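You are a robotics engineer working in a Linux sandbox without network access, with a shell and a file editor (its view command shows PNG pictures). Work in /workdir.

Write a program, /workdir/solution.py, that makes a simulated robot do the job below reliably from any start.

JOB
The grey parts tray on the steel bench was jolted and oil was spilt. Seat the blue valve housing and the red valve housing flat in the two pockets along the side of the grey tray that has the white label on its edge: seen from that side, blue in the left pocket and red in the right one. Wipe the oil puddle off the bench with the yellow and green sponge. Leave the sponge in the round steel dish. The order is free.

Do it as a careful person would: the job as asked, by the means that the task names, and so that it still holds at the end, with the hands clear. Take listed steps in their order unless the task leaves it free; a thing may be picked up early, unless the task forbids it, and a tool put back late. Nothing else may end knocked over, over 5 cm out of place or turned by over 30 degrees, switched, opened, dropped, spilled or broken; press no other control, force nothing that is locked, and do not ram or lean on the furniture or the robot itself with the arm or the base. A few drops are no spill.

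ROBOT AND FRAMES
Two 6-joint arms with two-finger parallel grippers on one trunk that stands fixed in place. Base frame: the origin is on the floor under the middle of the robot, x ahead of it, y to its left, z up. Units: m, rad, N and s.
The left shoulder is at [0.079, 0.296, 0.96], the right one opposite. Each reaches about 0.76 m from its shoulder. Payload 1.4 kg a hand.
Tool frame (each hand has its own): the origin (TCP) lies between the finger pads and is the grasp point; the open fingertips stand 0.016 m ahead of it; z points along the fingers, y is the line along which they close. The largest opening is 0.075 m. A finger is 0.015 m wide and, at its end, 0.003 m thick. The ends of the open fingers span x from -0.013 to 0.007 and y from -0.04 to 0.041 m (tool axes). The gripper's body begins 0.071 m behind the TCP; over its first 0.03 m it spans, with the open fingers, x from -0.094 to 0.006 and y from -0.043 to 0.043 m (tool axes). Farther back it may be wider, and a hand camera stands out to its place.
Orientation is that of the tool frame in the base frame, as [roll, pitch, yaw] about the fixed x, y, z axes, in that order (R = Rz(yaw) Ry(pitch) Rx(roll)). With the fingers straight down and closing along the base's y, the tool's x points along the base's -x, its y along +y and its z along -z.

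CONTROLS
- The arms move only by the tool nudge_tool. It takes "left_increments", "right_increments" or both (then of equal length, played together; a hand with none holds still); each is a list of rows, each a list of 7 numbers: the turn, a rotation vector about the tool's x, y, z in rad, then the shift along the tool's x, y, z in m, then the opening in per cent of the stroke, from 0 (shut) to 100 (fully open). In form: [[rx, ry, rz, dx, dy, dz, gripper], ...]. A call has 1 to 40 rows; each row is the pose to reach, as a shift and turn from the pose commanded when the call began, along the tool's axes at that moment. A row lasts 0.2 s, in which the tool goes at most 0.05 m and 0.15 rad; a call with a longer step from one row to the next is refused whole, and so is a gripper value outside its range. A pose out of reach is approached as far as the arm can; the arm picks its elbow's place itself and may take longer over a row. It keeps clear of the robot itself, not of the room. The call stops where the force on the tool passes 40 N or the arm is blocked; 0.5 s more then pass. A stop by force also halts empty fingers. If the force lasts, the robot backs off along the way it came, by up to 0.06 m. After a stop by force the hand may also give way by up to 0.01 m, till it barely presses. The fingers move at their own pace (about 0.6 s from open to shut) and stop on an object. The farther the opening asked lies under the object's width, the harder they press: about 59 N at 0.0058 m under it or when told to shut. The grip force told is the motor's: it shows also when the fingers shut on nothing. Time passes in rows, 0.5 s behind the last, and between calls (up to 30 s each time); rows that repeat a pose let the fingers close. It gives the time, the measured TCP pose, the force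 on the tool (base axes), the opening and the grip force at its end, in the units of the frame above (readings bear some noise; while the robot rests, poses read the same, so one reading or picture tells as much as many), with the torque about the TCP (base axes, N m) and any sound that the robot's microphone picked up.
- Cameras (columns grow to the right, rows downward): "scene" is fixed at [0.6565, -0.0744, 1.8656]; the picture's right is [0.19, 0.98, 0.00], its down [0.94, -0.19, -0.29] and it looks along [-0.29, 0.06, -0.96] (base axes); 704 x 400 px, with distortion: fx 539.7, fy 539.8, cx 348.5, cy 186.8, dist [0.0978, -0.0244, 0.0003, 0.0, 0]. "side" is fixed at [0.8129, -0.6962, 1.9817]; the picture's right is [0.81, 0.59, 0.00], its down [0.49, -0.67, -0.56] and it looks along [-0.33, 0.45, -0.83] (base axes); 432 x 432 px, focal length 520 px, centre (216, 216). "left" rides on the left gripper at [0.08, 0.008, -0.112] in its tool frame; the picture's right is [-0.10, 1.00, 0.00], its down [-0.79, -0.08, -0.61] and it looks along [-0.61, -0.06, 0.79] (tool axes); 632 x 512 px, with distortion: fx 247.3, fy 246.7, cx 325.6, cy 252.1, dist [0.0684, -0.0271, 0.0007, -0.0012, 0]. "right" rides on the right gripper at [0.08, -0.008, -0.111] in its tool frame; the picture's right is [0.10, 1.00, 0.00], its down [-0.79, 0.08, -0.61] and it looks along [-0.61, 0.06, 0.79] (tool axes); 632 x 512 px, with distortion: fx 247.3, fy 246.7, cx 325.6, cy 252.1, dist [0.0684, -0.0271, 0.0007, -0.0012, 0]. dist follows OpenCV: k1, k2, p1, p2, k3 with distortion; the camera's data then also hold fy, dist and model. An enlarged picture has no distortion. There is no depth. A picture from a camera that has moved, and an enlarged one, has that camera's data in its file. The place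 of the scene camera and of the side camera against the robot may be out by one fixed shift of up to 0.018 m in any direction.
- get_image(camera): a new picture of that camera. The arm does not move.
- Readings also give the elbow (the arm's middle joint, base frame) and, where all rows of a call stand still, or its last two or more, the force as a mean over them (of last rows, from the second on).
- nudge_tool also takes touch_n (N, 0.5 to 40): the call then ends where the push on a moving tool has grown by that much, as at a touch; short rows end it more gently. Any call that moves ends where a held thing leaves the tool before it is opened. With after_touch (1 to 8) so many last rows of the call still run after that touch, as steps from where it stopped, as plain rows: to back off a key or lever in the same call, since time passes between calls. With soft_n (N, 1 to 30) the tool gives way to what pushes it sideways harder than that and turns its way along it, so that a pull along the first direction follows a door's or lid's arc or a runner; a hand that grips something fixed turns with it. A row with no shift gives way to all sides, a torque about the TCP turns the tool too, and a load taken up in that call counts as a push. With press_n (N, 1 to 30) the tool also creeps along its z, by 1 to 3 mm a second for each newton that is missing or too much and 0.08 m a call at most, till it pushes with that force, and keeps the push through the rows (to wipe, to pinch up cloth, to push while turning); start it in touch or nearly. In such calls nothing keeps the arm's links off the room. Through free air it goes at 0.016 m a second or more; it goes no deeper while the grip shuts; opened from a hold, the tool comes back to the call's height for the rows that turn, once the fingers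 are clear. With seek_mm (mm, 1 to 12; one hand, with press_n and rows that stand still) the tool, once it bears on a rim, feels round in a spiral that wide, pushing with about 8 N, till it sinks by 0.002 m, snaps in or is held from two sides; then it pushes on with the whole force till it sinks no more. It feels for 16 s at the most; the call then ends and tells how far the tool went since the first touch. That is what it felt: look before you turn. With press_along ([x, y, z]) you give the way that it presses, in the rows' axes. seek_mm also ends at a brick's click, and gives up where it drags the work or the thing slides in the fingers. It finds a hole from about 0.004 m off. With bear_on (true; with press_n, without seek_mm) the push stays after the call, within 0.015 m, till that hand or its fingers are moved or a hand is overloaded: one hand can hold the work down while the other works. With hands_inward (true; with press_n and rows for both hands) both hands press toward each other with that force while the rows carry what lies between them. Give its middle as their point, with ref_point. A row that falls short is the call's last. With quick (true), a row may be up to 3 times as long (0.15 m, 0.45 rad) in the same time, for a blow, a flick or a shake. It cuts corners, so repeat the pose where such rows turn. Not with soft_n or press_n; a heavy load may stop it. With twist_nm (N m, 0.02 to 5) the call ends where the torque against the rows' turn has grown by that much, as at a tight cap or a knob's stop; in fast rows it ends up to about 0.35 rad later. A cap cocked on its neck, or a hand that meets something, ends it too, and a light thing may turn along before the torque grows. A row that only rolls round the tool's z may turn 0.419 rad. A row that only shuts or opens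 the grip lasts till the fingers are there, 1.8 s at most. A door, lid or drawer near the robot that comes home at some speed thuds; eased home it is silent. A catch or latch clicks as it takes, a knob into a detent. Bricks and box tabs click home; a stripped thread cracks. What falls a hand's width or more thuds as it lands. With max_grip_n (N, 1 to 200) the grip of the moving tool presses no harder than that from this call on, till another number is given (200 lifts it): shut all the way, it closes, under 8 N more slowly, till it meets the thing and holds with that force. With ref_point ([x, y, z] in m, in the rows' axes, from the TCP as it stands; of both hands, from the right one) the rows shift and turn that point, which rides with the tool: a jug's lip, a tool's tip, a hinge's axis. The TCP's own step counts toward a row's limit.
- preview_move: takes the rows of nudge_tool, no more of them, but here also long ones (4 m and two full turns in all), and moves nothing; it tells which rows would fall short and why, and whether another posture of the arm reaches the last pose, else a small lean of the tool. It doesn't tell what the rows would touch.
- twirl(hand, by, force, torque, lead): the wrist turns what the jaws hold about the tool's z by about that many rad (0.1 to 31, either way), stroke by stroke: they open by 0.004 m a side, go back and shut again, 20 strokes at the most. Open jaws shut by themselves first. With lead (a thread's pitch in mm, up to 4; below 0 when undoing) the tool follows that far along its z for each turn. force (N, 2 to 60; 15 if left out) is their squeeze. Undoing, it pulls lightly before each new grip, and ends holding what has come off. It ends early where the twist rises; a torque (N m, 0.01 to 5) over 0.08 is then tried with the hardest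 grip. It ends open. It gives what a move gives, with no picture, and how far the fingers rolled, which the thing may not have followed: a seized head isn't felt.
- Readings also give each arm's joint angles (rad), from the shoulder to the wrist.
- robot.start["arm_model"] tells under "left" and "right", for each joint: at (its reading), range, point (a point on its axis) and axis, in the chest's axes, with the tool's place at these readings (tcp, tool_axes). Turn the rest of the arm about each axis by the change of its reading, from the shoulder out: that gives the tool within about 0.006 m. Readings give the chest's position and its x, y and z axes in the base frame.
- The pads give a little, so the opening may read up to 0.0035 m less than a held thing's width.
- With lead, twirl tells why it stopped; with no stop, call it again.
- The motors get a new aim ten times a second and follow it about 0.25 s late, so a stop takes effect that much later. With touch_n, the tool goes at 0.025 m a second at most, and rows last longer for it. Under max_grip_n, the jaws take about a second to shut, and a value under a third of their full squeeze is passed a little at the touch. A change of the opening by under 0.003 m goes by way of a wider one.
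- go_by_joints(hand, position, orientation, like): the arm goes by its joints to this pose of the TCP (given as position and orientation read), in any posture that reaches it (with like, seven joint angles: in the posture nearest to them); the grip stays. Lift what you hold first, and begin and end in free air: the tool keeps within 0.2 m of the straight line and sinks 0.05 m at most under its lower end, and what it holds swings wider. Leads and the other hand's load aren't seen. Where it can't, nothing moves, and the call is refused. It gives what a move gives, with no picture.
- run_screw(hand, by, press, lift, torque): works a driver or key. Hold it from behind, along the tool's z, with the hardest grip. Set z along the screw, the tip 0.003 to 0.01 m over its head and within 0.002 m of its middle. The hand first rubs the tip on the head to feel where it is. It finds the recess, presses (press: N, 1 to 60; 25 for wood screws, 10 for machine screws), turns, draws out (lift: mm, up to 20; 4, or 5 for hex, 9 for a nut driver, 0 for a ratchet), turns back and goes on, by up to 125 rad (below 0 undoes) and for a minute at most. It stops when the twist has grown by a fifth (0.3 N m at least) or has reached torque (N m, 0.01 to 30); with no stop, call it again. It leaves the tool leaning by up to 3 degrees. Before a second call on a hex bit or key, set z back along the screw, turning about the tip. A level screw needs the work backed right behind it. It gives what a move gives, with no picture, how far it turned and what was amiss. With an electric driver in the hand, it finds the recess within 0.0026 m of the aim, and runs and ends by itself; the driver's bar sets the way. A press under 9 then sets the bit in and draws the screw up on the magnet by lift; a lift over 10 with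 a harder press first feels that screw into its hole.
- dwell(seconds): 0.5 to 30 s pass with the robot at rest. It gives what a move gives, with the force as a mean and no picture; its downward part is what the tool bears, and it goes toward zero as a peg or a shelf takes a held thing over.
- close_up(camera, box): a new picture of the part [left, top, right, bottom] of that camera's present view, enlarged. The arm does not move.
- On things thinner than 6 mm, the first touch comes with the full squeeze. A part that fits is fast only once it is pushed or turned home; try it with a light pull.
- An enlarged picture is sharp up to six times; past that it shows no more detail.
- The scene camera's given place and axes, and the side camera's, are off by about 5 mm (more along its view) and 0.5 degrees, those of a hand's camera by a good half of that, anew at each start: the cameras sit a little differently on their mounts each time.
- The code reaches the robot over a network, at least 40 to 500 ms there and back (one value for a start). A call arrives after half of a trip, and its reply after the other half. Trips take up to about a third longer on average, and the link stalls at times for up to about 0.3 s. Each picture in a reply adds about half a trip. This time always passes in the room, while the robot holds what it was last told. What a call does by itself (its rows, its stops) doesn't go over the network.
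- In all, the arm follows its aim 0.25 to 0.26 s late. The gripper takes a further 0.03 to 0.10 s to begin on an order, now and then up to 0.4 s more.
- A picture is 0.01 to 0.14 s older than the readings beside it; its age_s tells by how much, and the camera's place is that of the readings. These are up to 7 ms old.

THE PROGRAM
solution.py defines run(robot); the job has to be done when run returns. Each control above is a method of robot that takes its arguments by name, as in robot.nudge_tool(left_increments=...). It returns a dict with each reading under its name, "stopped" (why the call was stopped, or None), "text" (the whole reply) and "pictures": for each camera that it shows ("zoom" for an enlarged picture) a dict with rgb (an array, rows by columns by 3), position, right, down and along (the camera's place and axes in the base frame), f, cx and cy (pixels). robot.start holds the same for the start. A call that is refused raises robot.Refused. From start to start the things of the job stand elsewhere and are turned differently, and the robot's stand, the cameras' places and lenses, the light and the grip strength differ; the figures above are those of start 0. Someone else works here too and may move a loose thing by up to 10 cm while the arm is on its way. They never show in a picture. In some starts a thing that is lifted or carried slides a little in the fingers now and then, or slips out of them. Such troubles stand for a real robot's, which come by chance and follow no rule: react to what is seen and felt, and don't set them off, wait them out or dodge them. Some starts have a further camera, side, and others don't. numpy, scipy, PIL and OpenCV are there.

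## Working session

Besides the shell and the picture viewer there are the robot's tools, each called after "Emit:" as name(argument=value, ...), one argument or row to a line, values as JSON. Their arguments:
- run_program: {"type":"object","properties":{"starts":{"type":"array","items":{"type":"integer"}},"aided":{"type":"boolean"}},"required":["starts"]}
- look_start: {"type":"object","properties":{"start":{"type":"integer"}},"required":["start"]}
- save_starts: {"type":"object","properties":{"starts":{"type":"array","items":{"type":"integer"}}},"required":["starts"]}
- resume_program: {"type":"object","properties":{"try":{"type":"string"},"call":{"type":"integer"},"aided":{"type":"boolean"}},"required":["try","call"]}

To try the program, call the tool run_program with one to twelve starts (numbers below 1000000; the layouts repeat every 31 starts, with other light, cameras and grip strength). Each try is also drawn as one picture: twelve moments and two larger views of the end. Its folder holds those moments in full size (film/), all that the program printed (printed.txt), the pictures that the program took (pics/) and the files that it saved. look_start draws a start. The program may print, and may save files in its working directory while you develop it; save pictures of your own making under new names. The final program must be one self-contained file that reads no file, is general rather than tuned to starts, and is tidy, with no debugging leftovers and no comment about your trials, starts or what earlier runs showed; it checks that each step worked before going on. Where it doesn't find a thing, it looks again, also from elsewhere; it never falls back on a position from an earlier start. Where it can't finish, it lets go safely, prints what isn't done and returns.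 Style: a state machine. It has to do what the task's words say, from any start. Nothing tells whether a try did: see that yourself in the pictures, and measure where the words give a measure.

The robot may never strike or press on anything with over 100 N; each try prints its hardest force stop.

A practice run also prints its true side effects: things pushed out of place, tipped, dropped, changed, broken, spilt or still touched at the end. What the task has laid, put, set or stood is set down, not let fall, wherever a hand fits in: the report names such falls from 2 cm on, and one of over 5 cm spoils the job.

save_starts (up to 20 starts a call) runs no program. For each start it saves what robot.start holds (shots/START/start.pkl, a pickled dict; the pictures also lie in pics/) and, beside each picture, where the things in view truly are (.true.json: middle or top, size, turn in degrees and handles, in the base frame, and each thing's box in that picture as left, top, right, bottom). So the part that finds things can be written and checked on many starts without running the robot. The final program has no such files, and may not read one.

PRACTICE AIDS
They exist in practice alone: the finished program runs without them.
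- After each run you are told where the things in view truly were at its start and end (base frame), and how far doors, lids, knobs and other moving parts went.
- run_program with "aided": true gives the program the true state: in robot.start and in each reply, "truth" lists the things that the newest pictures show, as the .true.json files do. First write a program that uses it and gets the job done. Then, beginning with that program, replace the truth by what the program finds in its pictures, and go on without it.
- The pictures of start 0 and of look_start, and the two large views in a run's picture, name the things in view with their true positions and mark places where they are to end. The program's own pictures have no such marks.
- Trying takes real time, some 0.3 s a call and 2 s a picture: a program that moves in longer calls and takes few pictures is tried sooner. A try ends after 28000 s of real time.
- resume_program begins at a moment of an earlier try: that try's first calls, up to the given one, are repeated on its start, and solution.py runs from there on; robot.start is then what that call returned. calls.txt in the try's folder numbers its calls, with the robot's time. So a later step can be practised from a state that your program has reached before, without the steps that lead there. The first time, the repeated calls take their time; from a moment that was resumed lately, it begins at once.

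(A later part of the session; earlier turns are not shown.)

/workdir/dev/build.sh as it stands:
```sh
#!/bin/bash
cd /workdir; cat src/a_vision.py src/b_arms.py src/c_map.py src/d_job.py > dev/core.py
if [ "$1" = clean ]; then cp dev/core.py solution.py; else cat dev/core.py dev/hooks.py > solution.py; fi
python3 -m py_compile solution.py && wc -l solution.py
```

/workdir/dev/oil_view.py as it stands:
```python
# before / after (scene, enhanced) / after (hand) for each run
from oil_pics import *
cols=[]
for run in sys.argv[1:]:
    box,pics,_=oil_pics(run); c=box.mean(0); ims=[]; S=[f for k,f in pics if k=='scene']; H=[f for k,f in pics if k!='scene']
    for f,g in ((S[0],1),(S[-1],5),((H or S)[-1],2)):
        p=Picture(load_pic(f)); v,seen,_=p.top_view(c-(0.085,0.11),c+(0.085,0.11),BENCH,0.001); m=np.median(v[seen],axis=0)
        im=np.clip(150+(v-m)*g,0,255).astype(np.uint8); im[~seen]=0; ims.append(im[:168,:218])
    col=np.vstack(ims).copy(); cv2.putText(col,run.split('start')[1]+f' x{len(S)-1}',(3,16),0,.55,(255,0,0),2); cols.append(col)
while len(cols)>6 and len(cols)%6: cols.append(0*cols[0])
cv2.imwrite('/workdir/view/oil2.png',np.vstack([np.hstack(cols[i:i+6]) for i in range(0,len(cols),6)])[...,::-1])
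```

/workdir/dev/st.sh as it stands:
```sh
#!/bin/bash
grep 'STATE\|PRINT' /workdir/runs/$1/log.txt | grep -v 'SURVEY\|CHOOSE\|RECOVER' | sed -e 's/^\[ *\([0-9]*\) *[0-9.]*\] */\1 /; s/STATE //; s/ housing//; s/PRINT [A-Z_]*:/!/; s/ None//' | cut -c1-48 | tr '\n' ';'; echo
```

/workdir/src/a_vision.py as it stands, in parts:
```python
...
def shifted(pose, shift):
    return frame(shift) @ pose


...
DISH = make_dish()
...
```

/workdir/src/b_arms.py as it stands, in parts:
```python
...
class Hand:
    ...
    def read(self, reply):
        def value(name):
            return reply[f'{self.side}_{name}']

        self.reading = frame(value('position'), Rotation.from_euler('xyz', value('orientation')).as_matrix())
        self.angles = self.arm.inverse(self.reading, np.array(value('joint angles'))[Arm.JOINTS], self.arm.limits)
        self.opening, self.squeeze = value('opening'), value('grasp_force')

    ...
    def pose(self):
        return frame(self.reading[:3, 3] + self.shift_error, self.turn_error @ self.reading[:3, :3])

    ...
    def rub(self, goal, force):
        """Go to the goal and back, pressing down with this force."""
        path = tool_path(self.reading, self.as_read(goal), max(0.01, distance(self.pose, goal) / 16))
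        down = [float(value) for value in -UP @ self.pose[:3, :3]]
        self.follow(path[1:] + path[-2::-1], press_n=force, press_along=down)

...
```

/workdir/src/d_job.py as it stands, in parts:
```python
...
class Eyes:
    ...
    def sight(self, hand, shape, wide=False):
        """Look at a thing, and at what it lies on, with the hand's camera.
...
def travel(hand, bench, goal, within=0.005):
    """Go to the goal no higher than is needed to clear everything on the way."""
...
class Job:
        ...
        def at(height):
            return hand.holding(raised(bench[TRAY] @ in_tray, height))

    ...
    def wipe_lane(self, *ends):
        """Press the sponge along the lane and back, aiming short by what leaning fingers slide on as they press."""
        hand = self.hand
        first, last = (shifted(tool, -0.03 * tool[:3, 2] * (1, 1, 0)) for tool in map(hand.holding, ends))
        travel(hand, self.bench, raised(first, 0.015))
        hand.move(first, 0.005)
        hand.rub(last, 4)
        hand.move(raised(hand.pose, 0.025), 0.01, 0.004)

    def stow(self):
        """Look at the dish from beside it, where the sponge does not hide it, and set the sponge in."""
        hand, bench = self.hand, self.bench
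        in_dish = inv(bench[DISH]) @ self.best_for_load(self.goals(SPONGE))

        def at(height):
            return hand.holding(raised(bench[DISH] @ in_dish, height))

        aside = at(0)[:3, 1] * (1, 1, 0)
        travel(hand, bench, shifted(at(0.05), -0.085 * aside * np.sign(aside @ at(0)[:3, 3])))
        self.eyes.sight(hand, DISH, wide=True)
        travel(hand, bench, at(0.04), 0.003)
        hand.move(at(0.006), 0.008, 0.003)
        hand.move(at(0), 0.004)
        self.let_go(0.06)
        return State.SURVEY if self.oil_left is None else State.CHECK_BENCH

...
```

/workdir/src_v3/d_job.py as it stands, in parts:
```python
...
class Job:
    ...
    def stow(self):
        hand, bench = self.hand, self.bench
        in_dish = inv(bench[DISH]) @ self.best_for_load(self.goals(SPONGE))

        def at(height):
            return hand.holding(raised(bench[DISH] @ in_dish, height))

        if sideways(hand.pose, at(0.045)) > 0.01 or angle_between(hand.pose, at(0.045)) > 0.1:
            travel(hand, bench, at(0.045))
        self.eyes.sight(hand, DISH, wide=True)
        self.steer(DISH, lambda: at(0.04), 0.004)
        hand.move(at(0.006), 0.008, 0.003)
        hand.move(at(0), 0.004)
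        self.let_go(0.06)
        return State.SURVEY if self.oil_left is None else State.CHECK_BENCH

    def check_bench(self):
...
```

View /workdir/view/oil2.png

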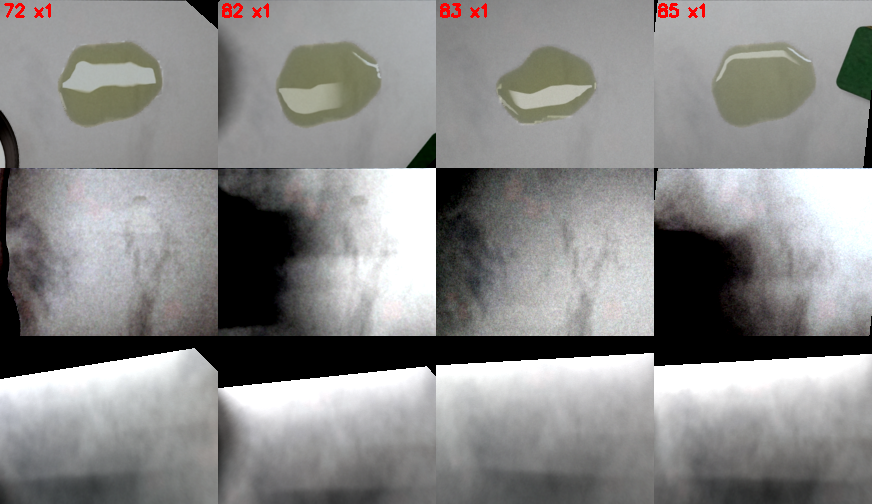

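```bash
cd /workdir; python3 - <<'E'
p='src/d_job.py'; s=open(p).read()
s=s.replace("hand.rub(last, 4)","hand.rub(last, 2)")
s=s.replace('''        """Look at the dish from beside it, where the sponge does not hide it, and set the sponge in."""
''','''        """Set the sponge in the dish; if it hides too much of the dish from above, look from beside it."""
''')
s=s.replace('''        aside = at(0)[:3, 1] * (1, 1, 0)
        travel(hand, bench, shifted(at(0.05), -0.085 * aside * np.sign(aside @ at(0)[:3, 3])))
        self.eyes.sight(hand, DISH, wide=True)
''','''        travel(hand, bench, at(0.045))
        try:
            self.eyes.sight(hand, DISH, wide=True)
        except Setback:
            aside = hand.pose[:3, 1] * (1, 1, 0)
            travel(hand, bench, shifted(at(0.05), -0.085 * aside * np.sign(aside @ hand.pose[:3, 3])))
            self.eyes.sight(hand, DISH, wide=True)
''')
open(p,'w').write(s)
E
dev/build.sh; cd dev; python3 b_find.py 1 stee;  python3 b_find.py 2 stee
```

```text
1716 solution.py
011_start3/w096_31.pkl steel WRONG true 0.87 0.79 1.00 off 6.0 3.7 [  5.  -1.  -4. -10.  -3.  17.]
013_start12/w109_66.pkl steel WRONG true 0.90 0.79 1.00 off 18.3 9.5 [ 5.  1.  2. -6.  2. 13.]
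013_start76/w117_72.pkl steel WRONG true 0.97 0.83 1.00 off 18.4 7.9 [  1.   2.   5.  13. -17.  -1.]
015_start72/w106_63.pkl steel WRONG true 0.87 0.78 1.00 off 9.9 2.8 [-1. -3.  2. -9.  9. -2.]
015_start83/w093_60.pkl steel WRONG true 0.85 0.80 1.00 off 3.4 3.4 [ 2.  2. -2. -2. 11.  3.]
steel dish Counter({'ok': 17, 'WRONG': 5}) t 0.28 minsup 0.79
014_start30/w128_77.pkl steel WRONG true 0.79 0.75 1.00 off 8.5 3.2 [ 1.  3. -6. -6. -4. 12.]
015_start72/w106_63.pkl steel WRONG true 0.87 0.81 1.00 off 12.1 2.8 [ 5. -4.  6.  2. -6.  4.]
steel dish Counter({'ok': 20, 'WRONG': 2}) t 0.21 minsup 0.81
```

Emit:
run_program(
  starts=[82,83,86,87,88,89],
)

```text
start 82: the program ran to its end; ended at 191 s after 125 calls; force stops 0; side effects: none; picture: runs/017_start82/film.png
truly, at the start (base frame, m): valve housing middle [0.341, 0.027, 0.811], turned 142.0 degrees; grey tray first pocket top [0.424, 0.277, 0.808], turned -90.0 degrees; valve housing middle [0.519, 0.068, 0.811], turned 3.0 degrees; grey tray second pocket top [0.424, 0.183, 0.808], turned -90.0 degrees; sponge middle [0.499, -0.061, 0.816]; screw dish top [0.392, -0.374, 0.814], turned -47.0 degrees; part tray middle [0.46, 0.23, 0.808], turned -90.0 degrees; valve housing middle [0.496, 0.183, 0.819], turned -90.0 degrees; valve housing middle [0.496, 0.277, 0.819], turned -90.0 degrees; steel parts dish middle [0.392, -0.374, 0.821], turned -47.0 degrees; part tray middle [0.662, 0.05, 0.808], turned -92.0 degrees; dust plug middle [0.698, 0.109, 0.835], turned -92.0 degrees; valve housing middle [0.7, 0.096, 0.819], turned -92.0 degrees; dust plug middle [0.695, 0.015, 0.835], turned -92.0 degrees
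truly, at the end (base frame, m): valve housing middle [0.424, 0.277, 0.819], turned -90.0 degrees; grey tray first pocket top [0.424, 0.277, 0.808], turned -90.0 degrees; valve housing middle [0.424, 0.184, 0.819], turned -90.0 degrees; grey tray second pocket top [0.424, 0.183, 0.808], turned -90.0 degrees; sponge middle [0.393, -0.376, 0.83]; screw dish top [0.392, -0.374, 0.814], turned -47.0 degrees; steel parts dish middle [0.392, -0.374, 0.821], turned -47.0 degrees; valve housing middle [0.496, 0.277, 0.819], turned -90.0 degrees; part tray middle [0.46, 0.23, 0.808], turned -90.0 degrees; valve housing middle [0.496, 0.183, 0.819], turned -90.0 degrees; start button middle [0.645, 0.482, 0.862], slid to -0.0 (shut 0.0, open 0.004); cell lamp switch middle [0.645, 0.432, 0.867], turned to 90.0 degrees (shut 0.0, open 90.0); tools drawer middle [0.483, -0.449, 0.647], slid to 0.0 (shut 0.0, open 0.4); reset button middle [0.645, 0.528, 0.862], slid to -0.0 (shut 0.0, open 0.004); shuttle switch middle [0.645, 0.582, 0.867], turned to 0.0 degrees (shut 0.0, open 90.0); route card middle [0.64, -0.42, 0.801], turned -87.0 degrees
truly, parts that move: start button slides from 0 (shut) to 4 (open) mm: -0 at the start, -0 to -0 on the way, -0 at the end; cell lamp switch turns from 0 (shut) to 90 (open) degrees: 90 at the start, 90 to 90 on the way, 90 at the end; reset button slides from 0 (shut) to 4 (open) mm: -0 at the start, -0 to -0 on the way, -0 at the end; shuttle switch turns from 0 (shut) to 90 (open) degrees: 0 at the start, 0 to 0 on the way, 0 at the end; tools drawer slides from 0 (shut) to 400 (open) mm: 0 at the start, 0 to 0 on the way, 0 at the end; spares drawer slides from 0 (shut) to 400 (open) mm: 0 at the start, 0 to 0 on the way, 0 at the end
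APPROACH: the blue housing is not where it was seen before
The job is done.
calls 125 clock 190.3 cpu 25

start 83: the program ran to its end; ended at 192 s after 111 calls; force stops 0; side effects: none; picture: runs/017_start83/film.png
truly, at the start (base frame, m): valve housing middle [0.431, 0.079, 0.811], turned -104.0 degrees; grey tray first pocket top [0.424, 0.277, 0.808], turned -90.0 degrees; valve housing middle [0.515, 0.043, 0.811], turned 129.0 degrees; grey tray second pocket top [0.424, 0.183, 0.808], turned -90.0 degrees; sponge middle [0.572, -0.137, 0.816]; screw dish top [0.438, -0.438, 0.814], turned -129.0 degrees; valve housing middle [0.496, 0.277, 0.819], turned -90.0 degrees; part tray middle [0.46, 0.23, 0.808], turned -90.0 degrees; steel parts dish middle [0.438, -0.438, 0.821], turned -129.0 degrees; valve housing middle [0.496, 0.183, 0.819], turned -90.0 degrees; cell lamp switch middle [0.645, 0.432, 0.867], turned to 90.0 degrees (shut 0.0, open 90.0); start button middle [0.645, 0.482, 0.862], slid to -0.0 (shut 0.0, open 0.004); code reader middle [0.674, -0.249, 0.883], turned -160.0 degrees; reset button middle [0.645, 0.528, 0.862], slid to -0.0 (shut 0.0, open 0.004); shuttle switch middle [0.645, 0.582, 0.867], turned to 0.0 degrees (shut 0.0, open 90.0)
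truly, at the end (base frame, m): valve housing middle [0.427, 0.277, 0.819], turned -90.0 degrees; grey tray first pocket top [0.426, 0.277, 0.808], turned -89.0 degrees; valve housing middle [0.425, 0.185, 0.819], turned 91.0 degrees; grey tray second pocket top [0.427, 0.183, 0.808], turned -89.0 degrees; sponge middle [0.435, -0.43, 0.83]; screw dish top [0.438, -0.438, 0.814], turned -129.0 degrees; steel parts dish middle [0.438, -0.438, 0.821], turned -129.0 degrees; valve housing middle [0.497, 0.277, 0.819], turned -90.0 degrees; part tray middle [0.462, 0.23, 0.808], turned -89.0 degrees; valve housing middle [0.497, 0.183, 0.819], turned -90.0 degrees; tools drawer middle [0.483, -0.449, 0.647], slid to 0.0 (shut 0.0, open 0.4); start button middle [0.645, 0.482, 0.862], slid to -0.0 (shut 0.0, open 0.004); cell lamp switch middle [0.645, 0.432, 0.867], turned to 90.0 degrees (shut 0.0, open 90.0); reset button middle [0.645, 0.528, 0.862], slid to -0.0 (shut 0.0, open 0.004)
truly, parts that move: cell lamp switch turns from 0 (shut) to 90 (open) degrees: 90 at the start, 90 to 90 on the way, 90 at the end; start button slides from 0 (shut) to 4 (open) mm: -0 at the start, -0 to -0 on the way, -0 at the end; reset button slides from 0 (shut) to 4 (open) mm: -0 at the start, -0 to -0 on the way, -0 at the end; shuttle switch turns from 0 (shut) to 90 (open) degrees: 0 at the start, 0 to 0 on the way, 0 at the end; tools drawer slides from 0 (shut) to 400 (open) mm: 0 at the start, 0 to 0 on the way, 0 at the end; ultrasonic bath timer knob turns from 0 (shut) to 270 (open) degrees: 0 at the start, 0 to 0 on the way, 0 at the end
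The job is done.
calls 111 clock 191.3 cpu 25

start 86: the program ran to its end; ended at 185 s after 125 calls; force stops 0; side effects: none; picture: runs/017_start86/film.png
truly, at the start (base frame, m): valve housing middle [0.334, 0.143, 0.811], turned -85.0 degrees; grey tray first pocket top [0.424, 0.377, 0.808], turned -90.0 degrees; valve housing middle [0.515, 0.142, 0.811], turned -157.0 degrees; grey tray second pocket top [0.424, 0.283, 0.808], turned -90.0 degrees; sponge middle [0.488, 0.03, 0.816]; screw dish top [0.418, -0.386, 0.814], turned 158.0 degrees; part tray middle [0.46, 0.33, 0.808], turned -90.0 degrees; valve housing middle [0.496, 0.283, 0.819], turned -90.0 degrees; valve housing middle [0.496, 0.377, 0.819], turned -90.0 degrees; steel parts dish middle [0.418, -0.386, 0.821], turned 158.0 degrees; part tray middle [0.662, 0.15, 0.808], turned -92.0 degrees; dust plug middle [0.698, 0.209, 0.835], turned -92.0 degrees; valve housing middle [0.7, 0.196, 0.819], turned -92.0 degrees; code reader middle [0.674, -0.149, 0.883], turned -160.0 degrees; dust plug middle [0.695, 0.115, 0.835], turned -92.0 degrees; valve housing middle [0.696, 0.102, 0.819], turned -92.0 degrees
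truly, at the end (base frame, m): valve housing middle [0.425, 0.378, 0.819], turned -90.0 degrees; grey tray first pocket top [0.424, 0.377, 0.808], turned -90.0 degrees; valve housing middle [0.422, 0.283, 0.819], turned -90.0 degrees; grey tray second pocket top [0.424, 0.283, 0.808], turned -90.0 degrees; sponge middle [0.416, -0.387, 0.83]; screw dish top [0.418, -0.386, 0.814], turned 158.0 degrees; steel parts dish middle [0.418, -0.386, 0.821], turned 158.0 degrees; part tray middle [0.46, 0.33, 0.808], turned -90.0 degrees; valve housing middle [0.496, 0.377, 0.819], turned -90.0 degrees; valve housing middle [0.496, 0.283, 0.819], turned -90.0 degrees; cell lamp switch middle [0.645, 0.532, 0.867], turned to 90.0 degrees (shut 0.0, open 90.0)
truly, parts that move: cell lamp switch turns from 0 (shut) to 90 (open) degrees: 90 at the start, 90 to 90 on the way, 90 at the end; start button slides from 0 (shut) to 4 (open) mm: -0 at the start, -0 to -0 on the way, -0 at the end; reset button slides from 0 (shut) to 4 (open) mm: -0 at the start, -0 to -0 on the way, -0 at the end; shuttle switch turns from 0 (shut) to 90 (open) degrees: 0 at the start, 0 to 0 on the way, 0 at the end; test button slides from 0 (shut) to 4 (open) mm: -0 at the start, -0 to -0 on the way, -0 at the end; tools drawer slides from 0 (shut) to 400 (open) mm: 0 at the start, 0 to 0 on the way, 0 at the end
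The job is done.
calls 125 clock 184.5 cpu 26

start 87: the program ran to its end; ended at 190 s after 116 calls; force stops 0; side effects: none; picture: runs/017_start87/film.png
truly, at the start (base frame, m): valve housing middle [0.352, 0.095, 0.811], turned -15.0 degrees; grey tray first pocket top [0.424, 0.327, 0.808], turned -90.0 degrees; valve housing middle [0.528, 0.093, 0.811], turned -66.0 degrees; grey tray second pocket top [0.424, 0.233, 0.808], turned -90.0 degrees; sponge middle [0.519, -0.023, 0.816]; screw dish top [0.408, -0.361, 0.814], turned -158.0 degrees; steel parts dish middle [0.408, -0.361, 0.821], turned -158.0 degrees; valve housing middle [0.496, 0.327, 0.819], turned -90.0 degrees; part tray middle [0.46, 0.28, 0.808], turned -90.0 degrees; valve housing middle [0.496, 0.233, 0.819], turned -90.0 degrees; cell lamp switch middle [0.645, 0.482, 0.867], turned to 90.0 degrees (shut 0.0, open 90.0); code reader middle [0.674, -0.199, 0.883], turned -160.0 degrees; start button middle [0.645, 0.532, 0.862], slid to -0.0 (shut 0.0, open 0.004); reset button middle [0.645, 0.578, 0.862], slid to -0.0 (shut 0.0, open 0.004)
truly, at the end (base frame, m): valve housing middle [0.424, 0.328, 0.819], turned -90.0 degrees; grey tray first pocket top [0.424, 0.327, 0.808], turned -90.0 degrees; valve housing middle [0.424, 0.234, 0.819], turned -90.0 degrees; grey tray second pocket top [0.424, 0.233, 0.808], turned -90.0 degrees; sponge middle [0.411, -0.361, 0.83]; screw dish top [0.408, -0.361, 0.814], turned -158.0 degrees; steel parts dish middle [0.408, -0.361, 0.821], turned -158.0 degrees; valve housing middle [0.496, 0.327, 0.819], turned -90.0 degrees; part tray middle [0.46, 0.28, 0.808], turned -90.0 degrees; valve housing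 middle [0.496, 0.233, 0.819], turned -90.0 degrees; tools drawer middle [0.484, -0.399, 0.647], slid to 0.0 (shut 0.0, open 0.4)
truly, parts that move: cell lamp switch turns from 0 (shut) to 90 (open) degrees: 90 at the start, 90 to 90 on the way, 90 at the end; start button slides from 0 (shut) to 4 (open) mm: -0 at the start, -0 to -0 on the way, -0 at the end; reset button slides from 0 (shut) to 4 (open) mm: -0 at the start, -0 to -0 on the way, -0 at the end; tools drawer slides from 0 (shut) to 400 (open) mm: 0 at the start, 0 to 0 on the way, 0 at the end; shuttle switch turns from 0 (shut) to 90 (open) degrees: 0 at the start, 0 to 0 on the way, 0 at the end
The job is done.
calls 116 clock 189.1 cpu 21

start 88: the program ran to its end; ended at 238 s after 134 calls; force stops 0; side effects: none; picture: runs/017_start88/film.png
truly, at the start (base frame, m): valve housing middle [0.395, 0.135, 0.811], turned 54.0 degrees; grey tray first pocket top [0.474, 0.377, 0.808], turned -90.0 degrees; valve housing middle [0.562, 0.176, 0.811], turned 119.0 degrees; grey tray second pocket top [0.474, 0.283, 0.808], turned -90.0 degrees; sponge middle [0.527, 0.029, 0.816]; screw dish top [0.475, -0.319, 0.814], turned -147.0 degrees; part tray middle [0.51, 0.33, 0.808], turned -90.0 degrees; valve housing middle [0.546, 0.283, 0.819], turned -90.0 degrees; valve housing middle [0.546, 0.377, 0.819], turned -90.0 degrees; steel parts dish middle [0.475, -0.319, 0.821], turned -147.0 degrees
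truly, at the end (base frame, m): valve housing middle [0.474, 0.377, 0.819], turned -90.0 degrees; grey tray first pocket top [0.474, 0.377, 0.808], turned -90.0 degrees; valve housing middle [0.475, 0.283, 0.819], turned -89.0 degrees; grey tray second pocket top [0.474, 0.283, 0.808], turned -90.0 degrees; sponge middle [0.478, -0.32, 0.83]; screw dish top [0.475, -0.319, 0.814], turned -147.0 degrees; steel parts dish middle [0.475, -0.319, 0.821], turned -147.0 degrees; part tray middle [0.51, 0.33, 0.808], turned -90.0 degrees; valve housing middle [0.546, 0.377, 0.819], turned -90.0 degrees; valve housing middle [0.546, 0.283, 0.819], turned -90.0 degrees
truly, parts that move: cell lamp switch turns from 0 (shut) to 90 (open) degrees: 90 at the start, 90 to 90 on the way, 90 at the end; start button slides from 0 (shut) to 4 (open) mm: -0 at the start, -0 to -0 on the way, -0 at the end; reset button slides from 0 (shut) to 4 (open) mm: -0 at the start, -0 to -0 on the way, -0 at the end; test button slides from 0 (shut) to 4 (open) mm: -0 at the start, -0 to -0 on the way, -0 at the end; tools drawer slides from 0 (shut) to 400 (open) mm: 0 at the start, 0 to 0 on the way, 0 at the end; spares drawer slides from 0 (shut) to 400 (open) mm: 0 at the start, 0 to 0 on the way, 0 at the end
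The job is done.
calls 134 clock 234.4 cpu 33

start 89: the program ran to its end; ended at 214 s after 124 calls; force stops 0; side effects: none; picture: runs/017_start89/film.png
truly, at the start (base frame, m): valve housing middle [0.392, 0.104, 0.811], turned 56.0 degrees; grey tray first pocket top [0.424, 0.327, 0.808], turned -90.0 degrees; valve housing middle [0.502, 0.087, 0.811], turned -67.0 degrees; grey tray second pocket top [0.424, 0.233, 0.808], turned -90.0 degrees; sponge middle [0.402, -0.02, 0.816]; screw dish top [0.436, -0.301, 0.814], turned 65.0 degrees; valve housing middle [0.496, 0.233, 0.819], turned -90.0 degrees; part tray middle [0.46, 0.28, 0.808], turned -90.0 degrees; valve housing middle [0.496, 0.327, 0.819], turned -90.0 degrees; steel parts dish middle [0.436, -0.301, 0.821], turned 65.0 degrees; part tray middle [0.662, 0.1, 0.808], turned -92.0 degrees; dust plug middle [0.698, 0.159, 0.835], turned -92.0 degrees; dust plug middle [0.695, 0.065, 0.835], turned -92.0 degrees; valve housing middle [0.7, 0.146, 0.819], turned -92.0 degrees; valve housing middle [0.696, 0.052, 0.819], turned -92.0 degrees; code reader middle [0.674, -0.199, 0.883], turned -160.0 degrees
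truly, at the end (base frame, m): valve housing middle [0.426, 0.327, 0.819], turned -89.0 degrees; grey tray first pocket top [0.427, 0.327, 0.808], turned -89.0 degrees; valve housing middle [0.427, 0.233, 0.819], turned -90.0 degrees; grey tray second pocket top [0.428, 0.233, 0.808], turned -89.0 degrees; sponge middle [0.437, -0.3, 0.83]; screw dish top [0.436, -0.301, 0.814], turned 65.0 degrees; steel parts dish middle [0.436, -0.301, 0.821], turned 65.0 degrees; valve housing middle [0.499, 0.327, 0.819], turned -89.0 degrees; part tray middle [0.464, 0.28, 0.808], turned -89.0 degrees; valve housing middle [0.499, 0.233, 0.819], turned -90.0 degrees; cell lamp switch middle [0.645, 0.482, 0.867], turned to 90.0 degrees (shut 0.0, open 90.0); start button middle [0.645, 0.532, 0.862], slid to -0.0 (shut 0.0, open 0.004); reset button middle [0.645, 0.578, 0.862], slid to -0.0 (shut 0.0, open 0.004); tools drawer middle [0.484, -0.399, 0.647], slid to 0.0 (shut 0.0, open 0.4); shuttle switch middle [0.645, 0.632, 0.867], turned to 0.0 degrees (shut 0.0, open 90.0)
truly, parts that move: cell lamp switch turns from 0 (shut) to 90 (open) degrees: 90 at the start, 90 to 90 on the way, 90 at the end; start button slides from 0 (shut) to 4 (open) mm: -0 at the start, -0 to -0 on the way, -0 at the end; tools drawer slides from 0 (shut) to 400 (open) mm: 0 at the start, 0 to 0 on the way, 0 at the end; reset button slides from 0 (shut) to 4 (open) mm: -0 at the start, -0 to -0 on the way, -0 at the end; shuttle switch turns from 0 (shut) to 90 (open) degrees: 0 at the start, 0 to 0 on the way, 0 at the end; bench emergency stop slides from 0 (shut) to 7 (open) mm: 0 at the start, 0 to 0 on the way, 0 at the end
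The job is done.
calls 124 clock 213.3 cpu 20
```

```bash
cd /workdir; cd dev; python3 oil_view.py 017_start{82,83,86,87,88,89}; cd ..; grep -H 'fit steel dish 0.0[45]\|fit steel dish 0.13' runs/017*/log.txt | cut -c15-16,38-120; for r in 82 83 86 87 88 89; do grep -A1 "press_n" runs/017_start$r/log.txt | head -1 | sed -e 's/^\[ *\([0-9]*\) *[0-9.]*\] */\1 /; s/{.*//; s/  */ /g' | cut -c1-150; done; for r in 86 88 89; do dev/st.sh 017_start$r; done
```

```text
82    fit steel dish 0.04 OK  s0.83 c1.00 v0.45 (379.1,-397.1,794.9) yaw1.4 tilt5.8
82    fit steel dish 0.05 OK  s0.83 c1.00 v0.45 (379.3,-396.9,795.1) yaw0.7 tilt5.4
83    fit steel dish 0.04 BAD s0.49 c1.00 v0.36 (457.1,-451.9,789.9) yaw-0.1 tilt7.6
83    fit steel dish 0.05 BAD s0.52 c1.00 v0.37 (459.3,-454.8,785.9) yaw-0.1 tilt9.4
83    fit steel dish 0.13 BAD s0.56 c1.00 v0.39 (448.9,-446.0,798.8) yaw1.8 tilt0.3
83    fit steel dish 0.04 OK  s0.81 c1.00 v0.64 (446.1,-437.3,803.1) yaw0.2 tilt5.0
83    fit steel dish 0.05 OK  s0.82 c1.00 v0.64 (448.0,-439.1,802.2) yaw1.3 tilt3.8
86    fit steel dish 0.04 OK  s0.92 c1.00 v0.46 (415.4,-397.2,796.5) yaw1.1 tilt0.8
87    fit steel dish 0.04 BAD s0.55 c1.00 v0.42 (411.4,-381.1,797.1) yaw-2.2 tilt2.5
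87    fit steel dish 0.05 BAD s0.51 c1.00 v0.42 (412.1,-383.2,794.0) yaw-4.7 tilt5.0
87    fit steel dish 0.13 OK  s0.79 c1.00 v0.42 (410.7,-381.6,796.8) yaw0.2 tilt2.4
88    fit steel dish 0.04 OK  s0.95 c1.00 v0.48 (484.8,-318.7,796.2) yaw-0.2 tilt1.4
89    fit steel dish 0.04 OK  s0.93 c1.00 v0.49 (408.8,-291.0,795.6) yaw-1.7 tilt1.4
89 move right 28 (424.7,-236.5,819.4) yaw179.9 tilt21.0 miss [22.3 19.3 -8.6] 6.5 F [0.0, 3.3, 5.2] open 0.033 9.8 
73 move right 30 (437.4,-238.9,819.3) yaw179.5 tilt26.1 miss [26.5 20.2 -7.7] 7.8 F [2.2, 4.7, 6.1] open 0.0344 9.7 
95 move right 30 (371.1,-40.5,820.6) yaw179.8 tilt1.8 miss [ 2.3 -10.4 -9. ] 1.7 F [-7.3, -9.0, 4.6] open 0.0369 9.9 
79 move right 28 (434.0,-195.7,823.7) yaw178.3 tilt31.5 miss [29.3 24.8 -7.5] 8.7 F [3.3, 4.9, 5.1] open 0.0333 9.1 
95 move right 30 (492.3,-137.3,819.1) yaw179.5 tilt17.2 miss [17. 23. -9.8] 6.4 F [2.7, 5.2, 6.2] open 0.0343 10.3 
89 move right 24 (411.7,-164.9,819.5) yaw-179.9 tilt4.1 miss [ 7.2 14. -8.6] 4.0 F [4.7, 4.0, 4.8] open 0.0356 10.5 
9 READ_LABEL;12 APPROACH blue;16 PICK blue;21 SEAT blue;40 APPROACH red;47 PICK red;53 SEAT red;73 APPROACH sponge;78 FETCH sponge;84 APPROACH sponge;88 PICK sponge;92 WIPE sponge;113 STOW sponge;121 CHECK_BENCH sponge;125 FINISH sponge;125 PRINT The job is done.;125 PRINT calls 125 clock 184.5 cpu 26;
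9 READ_LABEL;12 APPROACH blue;16 PICK blue;21 SEAT blue;39 APPROACH red;44 PICK red;51 SEAT red;68 APPROACH sponge;75 FETCH sponge;83 APPROACH sponge;88 PICK sponge;92 WIPE sponge;120 STOW sponge;128 CHECK_BENCH sponge;134 FINISH sponge;134 PRINT The job is done.;134 PRINT calls 134 clock 234.4 cpu 33;
11 READ_LABEL;14 APPROACH blue;18 PICK blue;28 SEAT blue;46 APPROACH red;53 PICK red;59 SEAT red;75 APPROACH sponge;80 PICK sponge;84 WIPE sponge;112 STOW sponge;120 CHECK_BENCH sponge;124 FINISH sponge;124 PRINT The job is done.;124 PRINT calls 124 clock 213.3 cpu 20;
```

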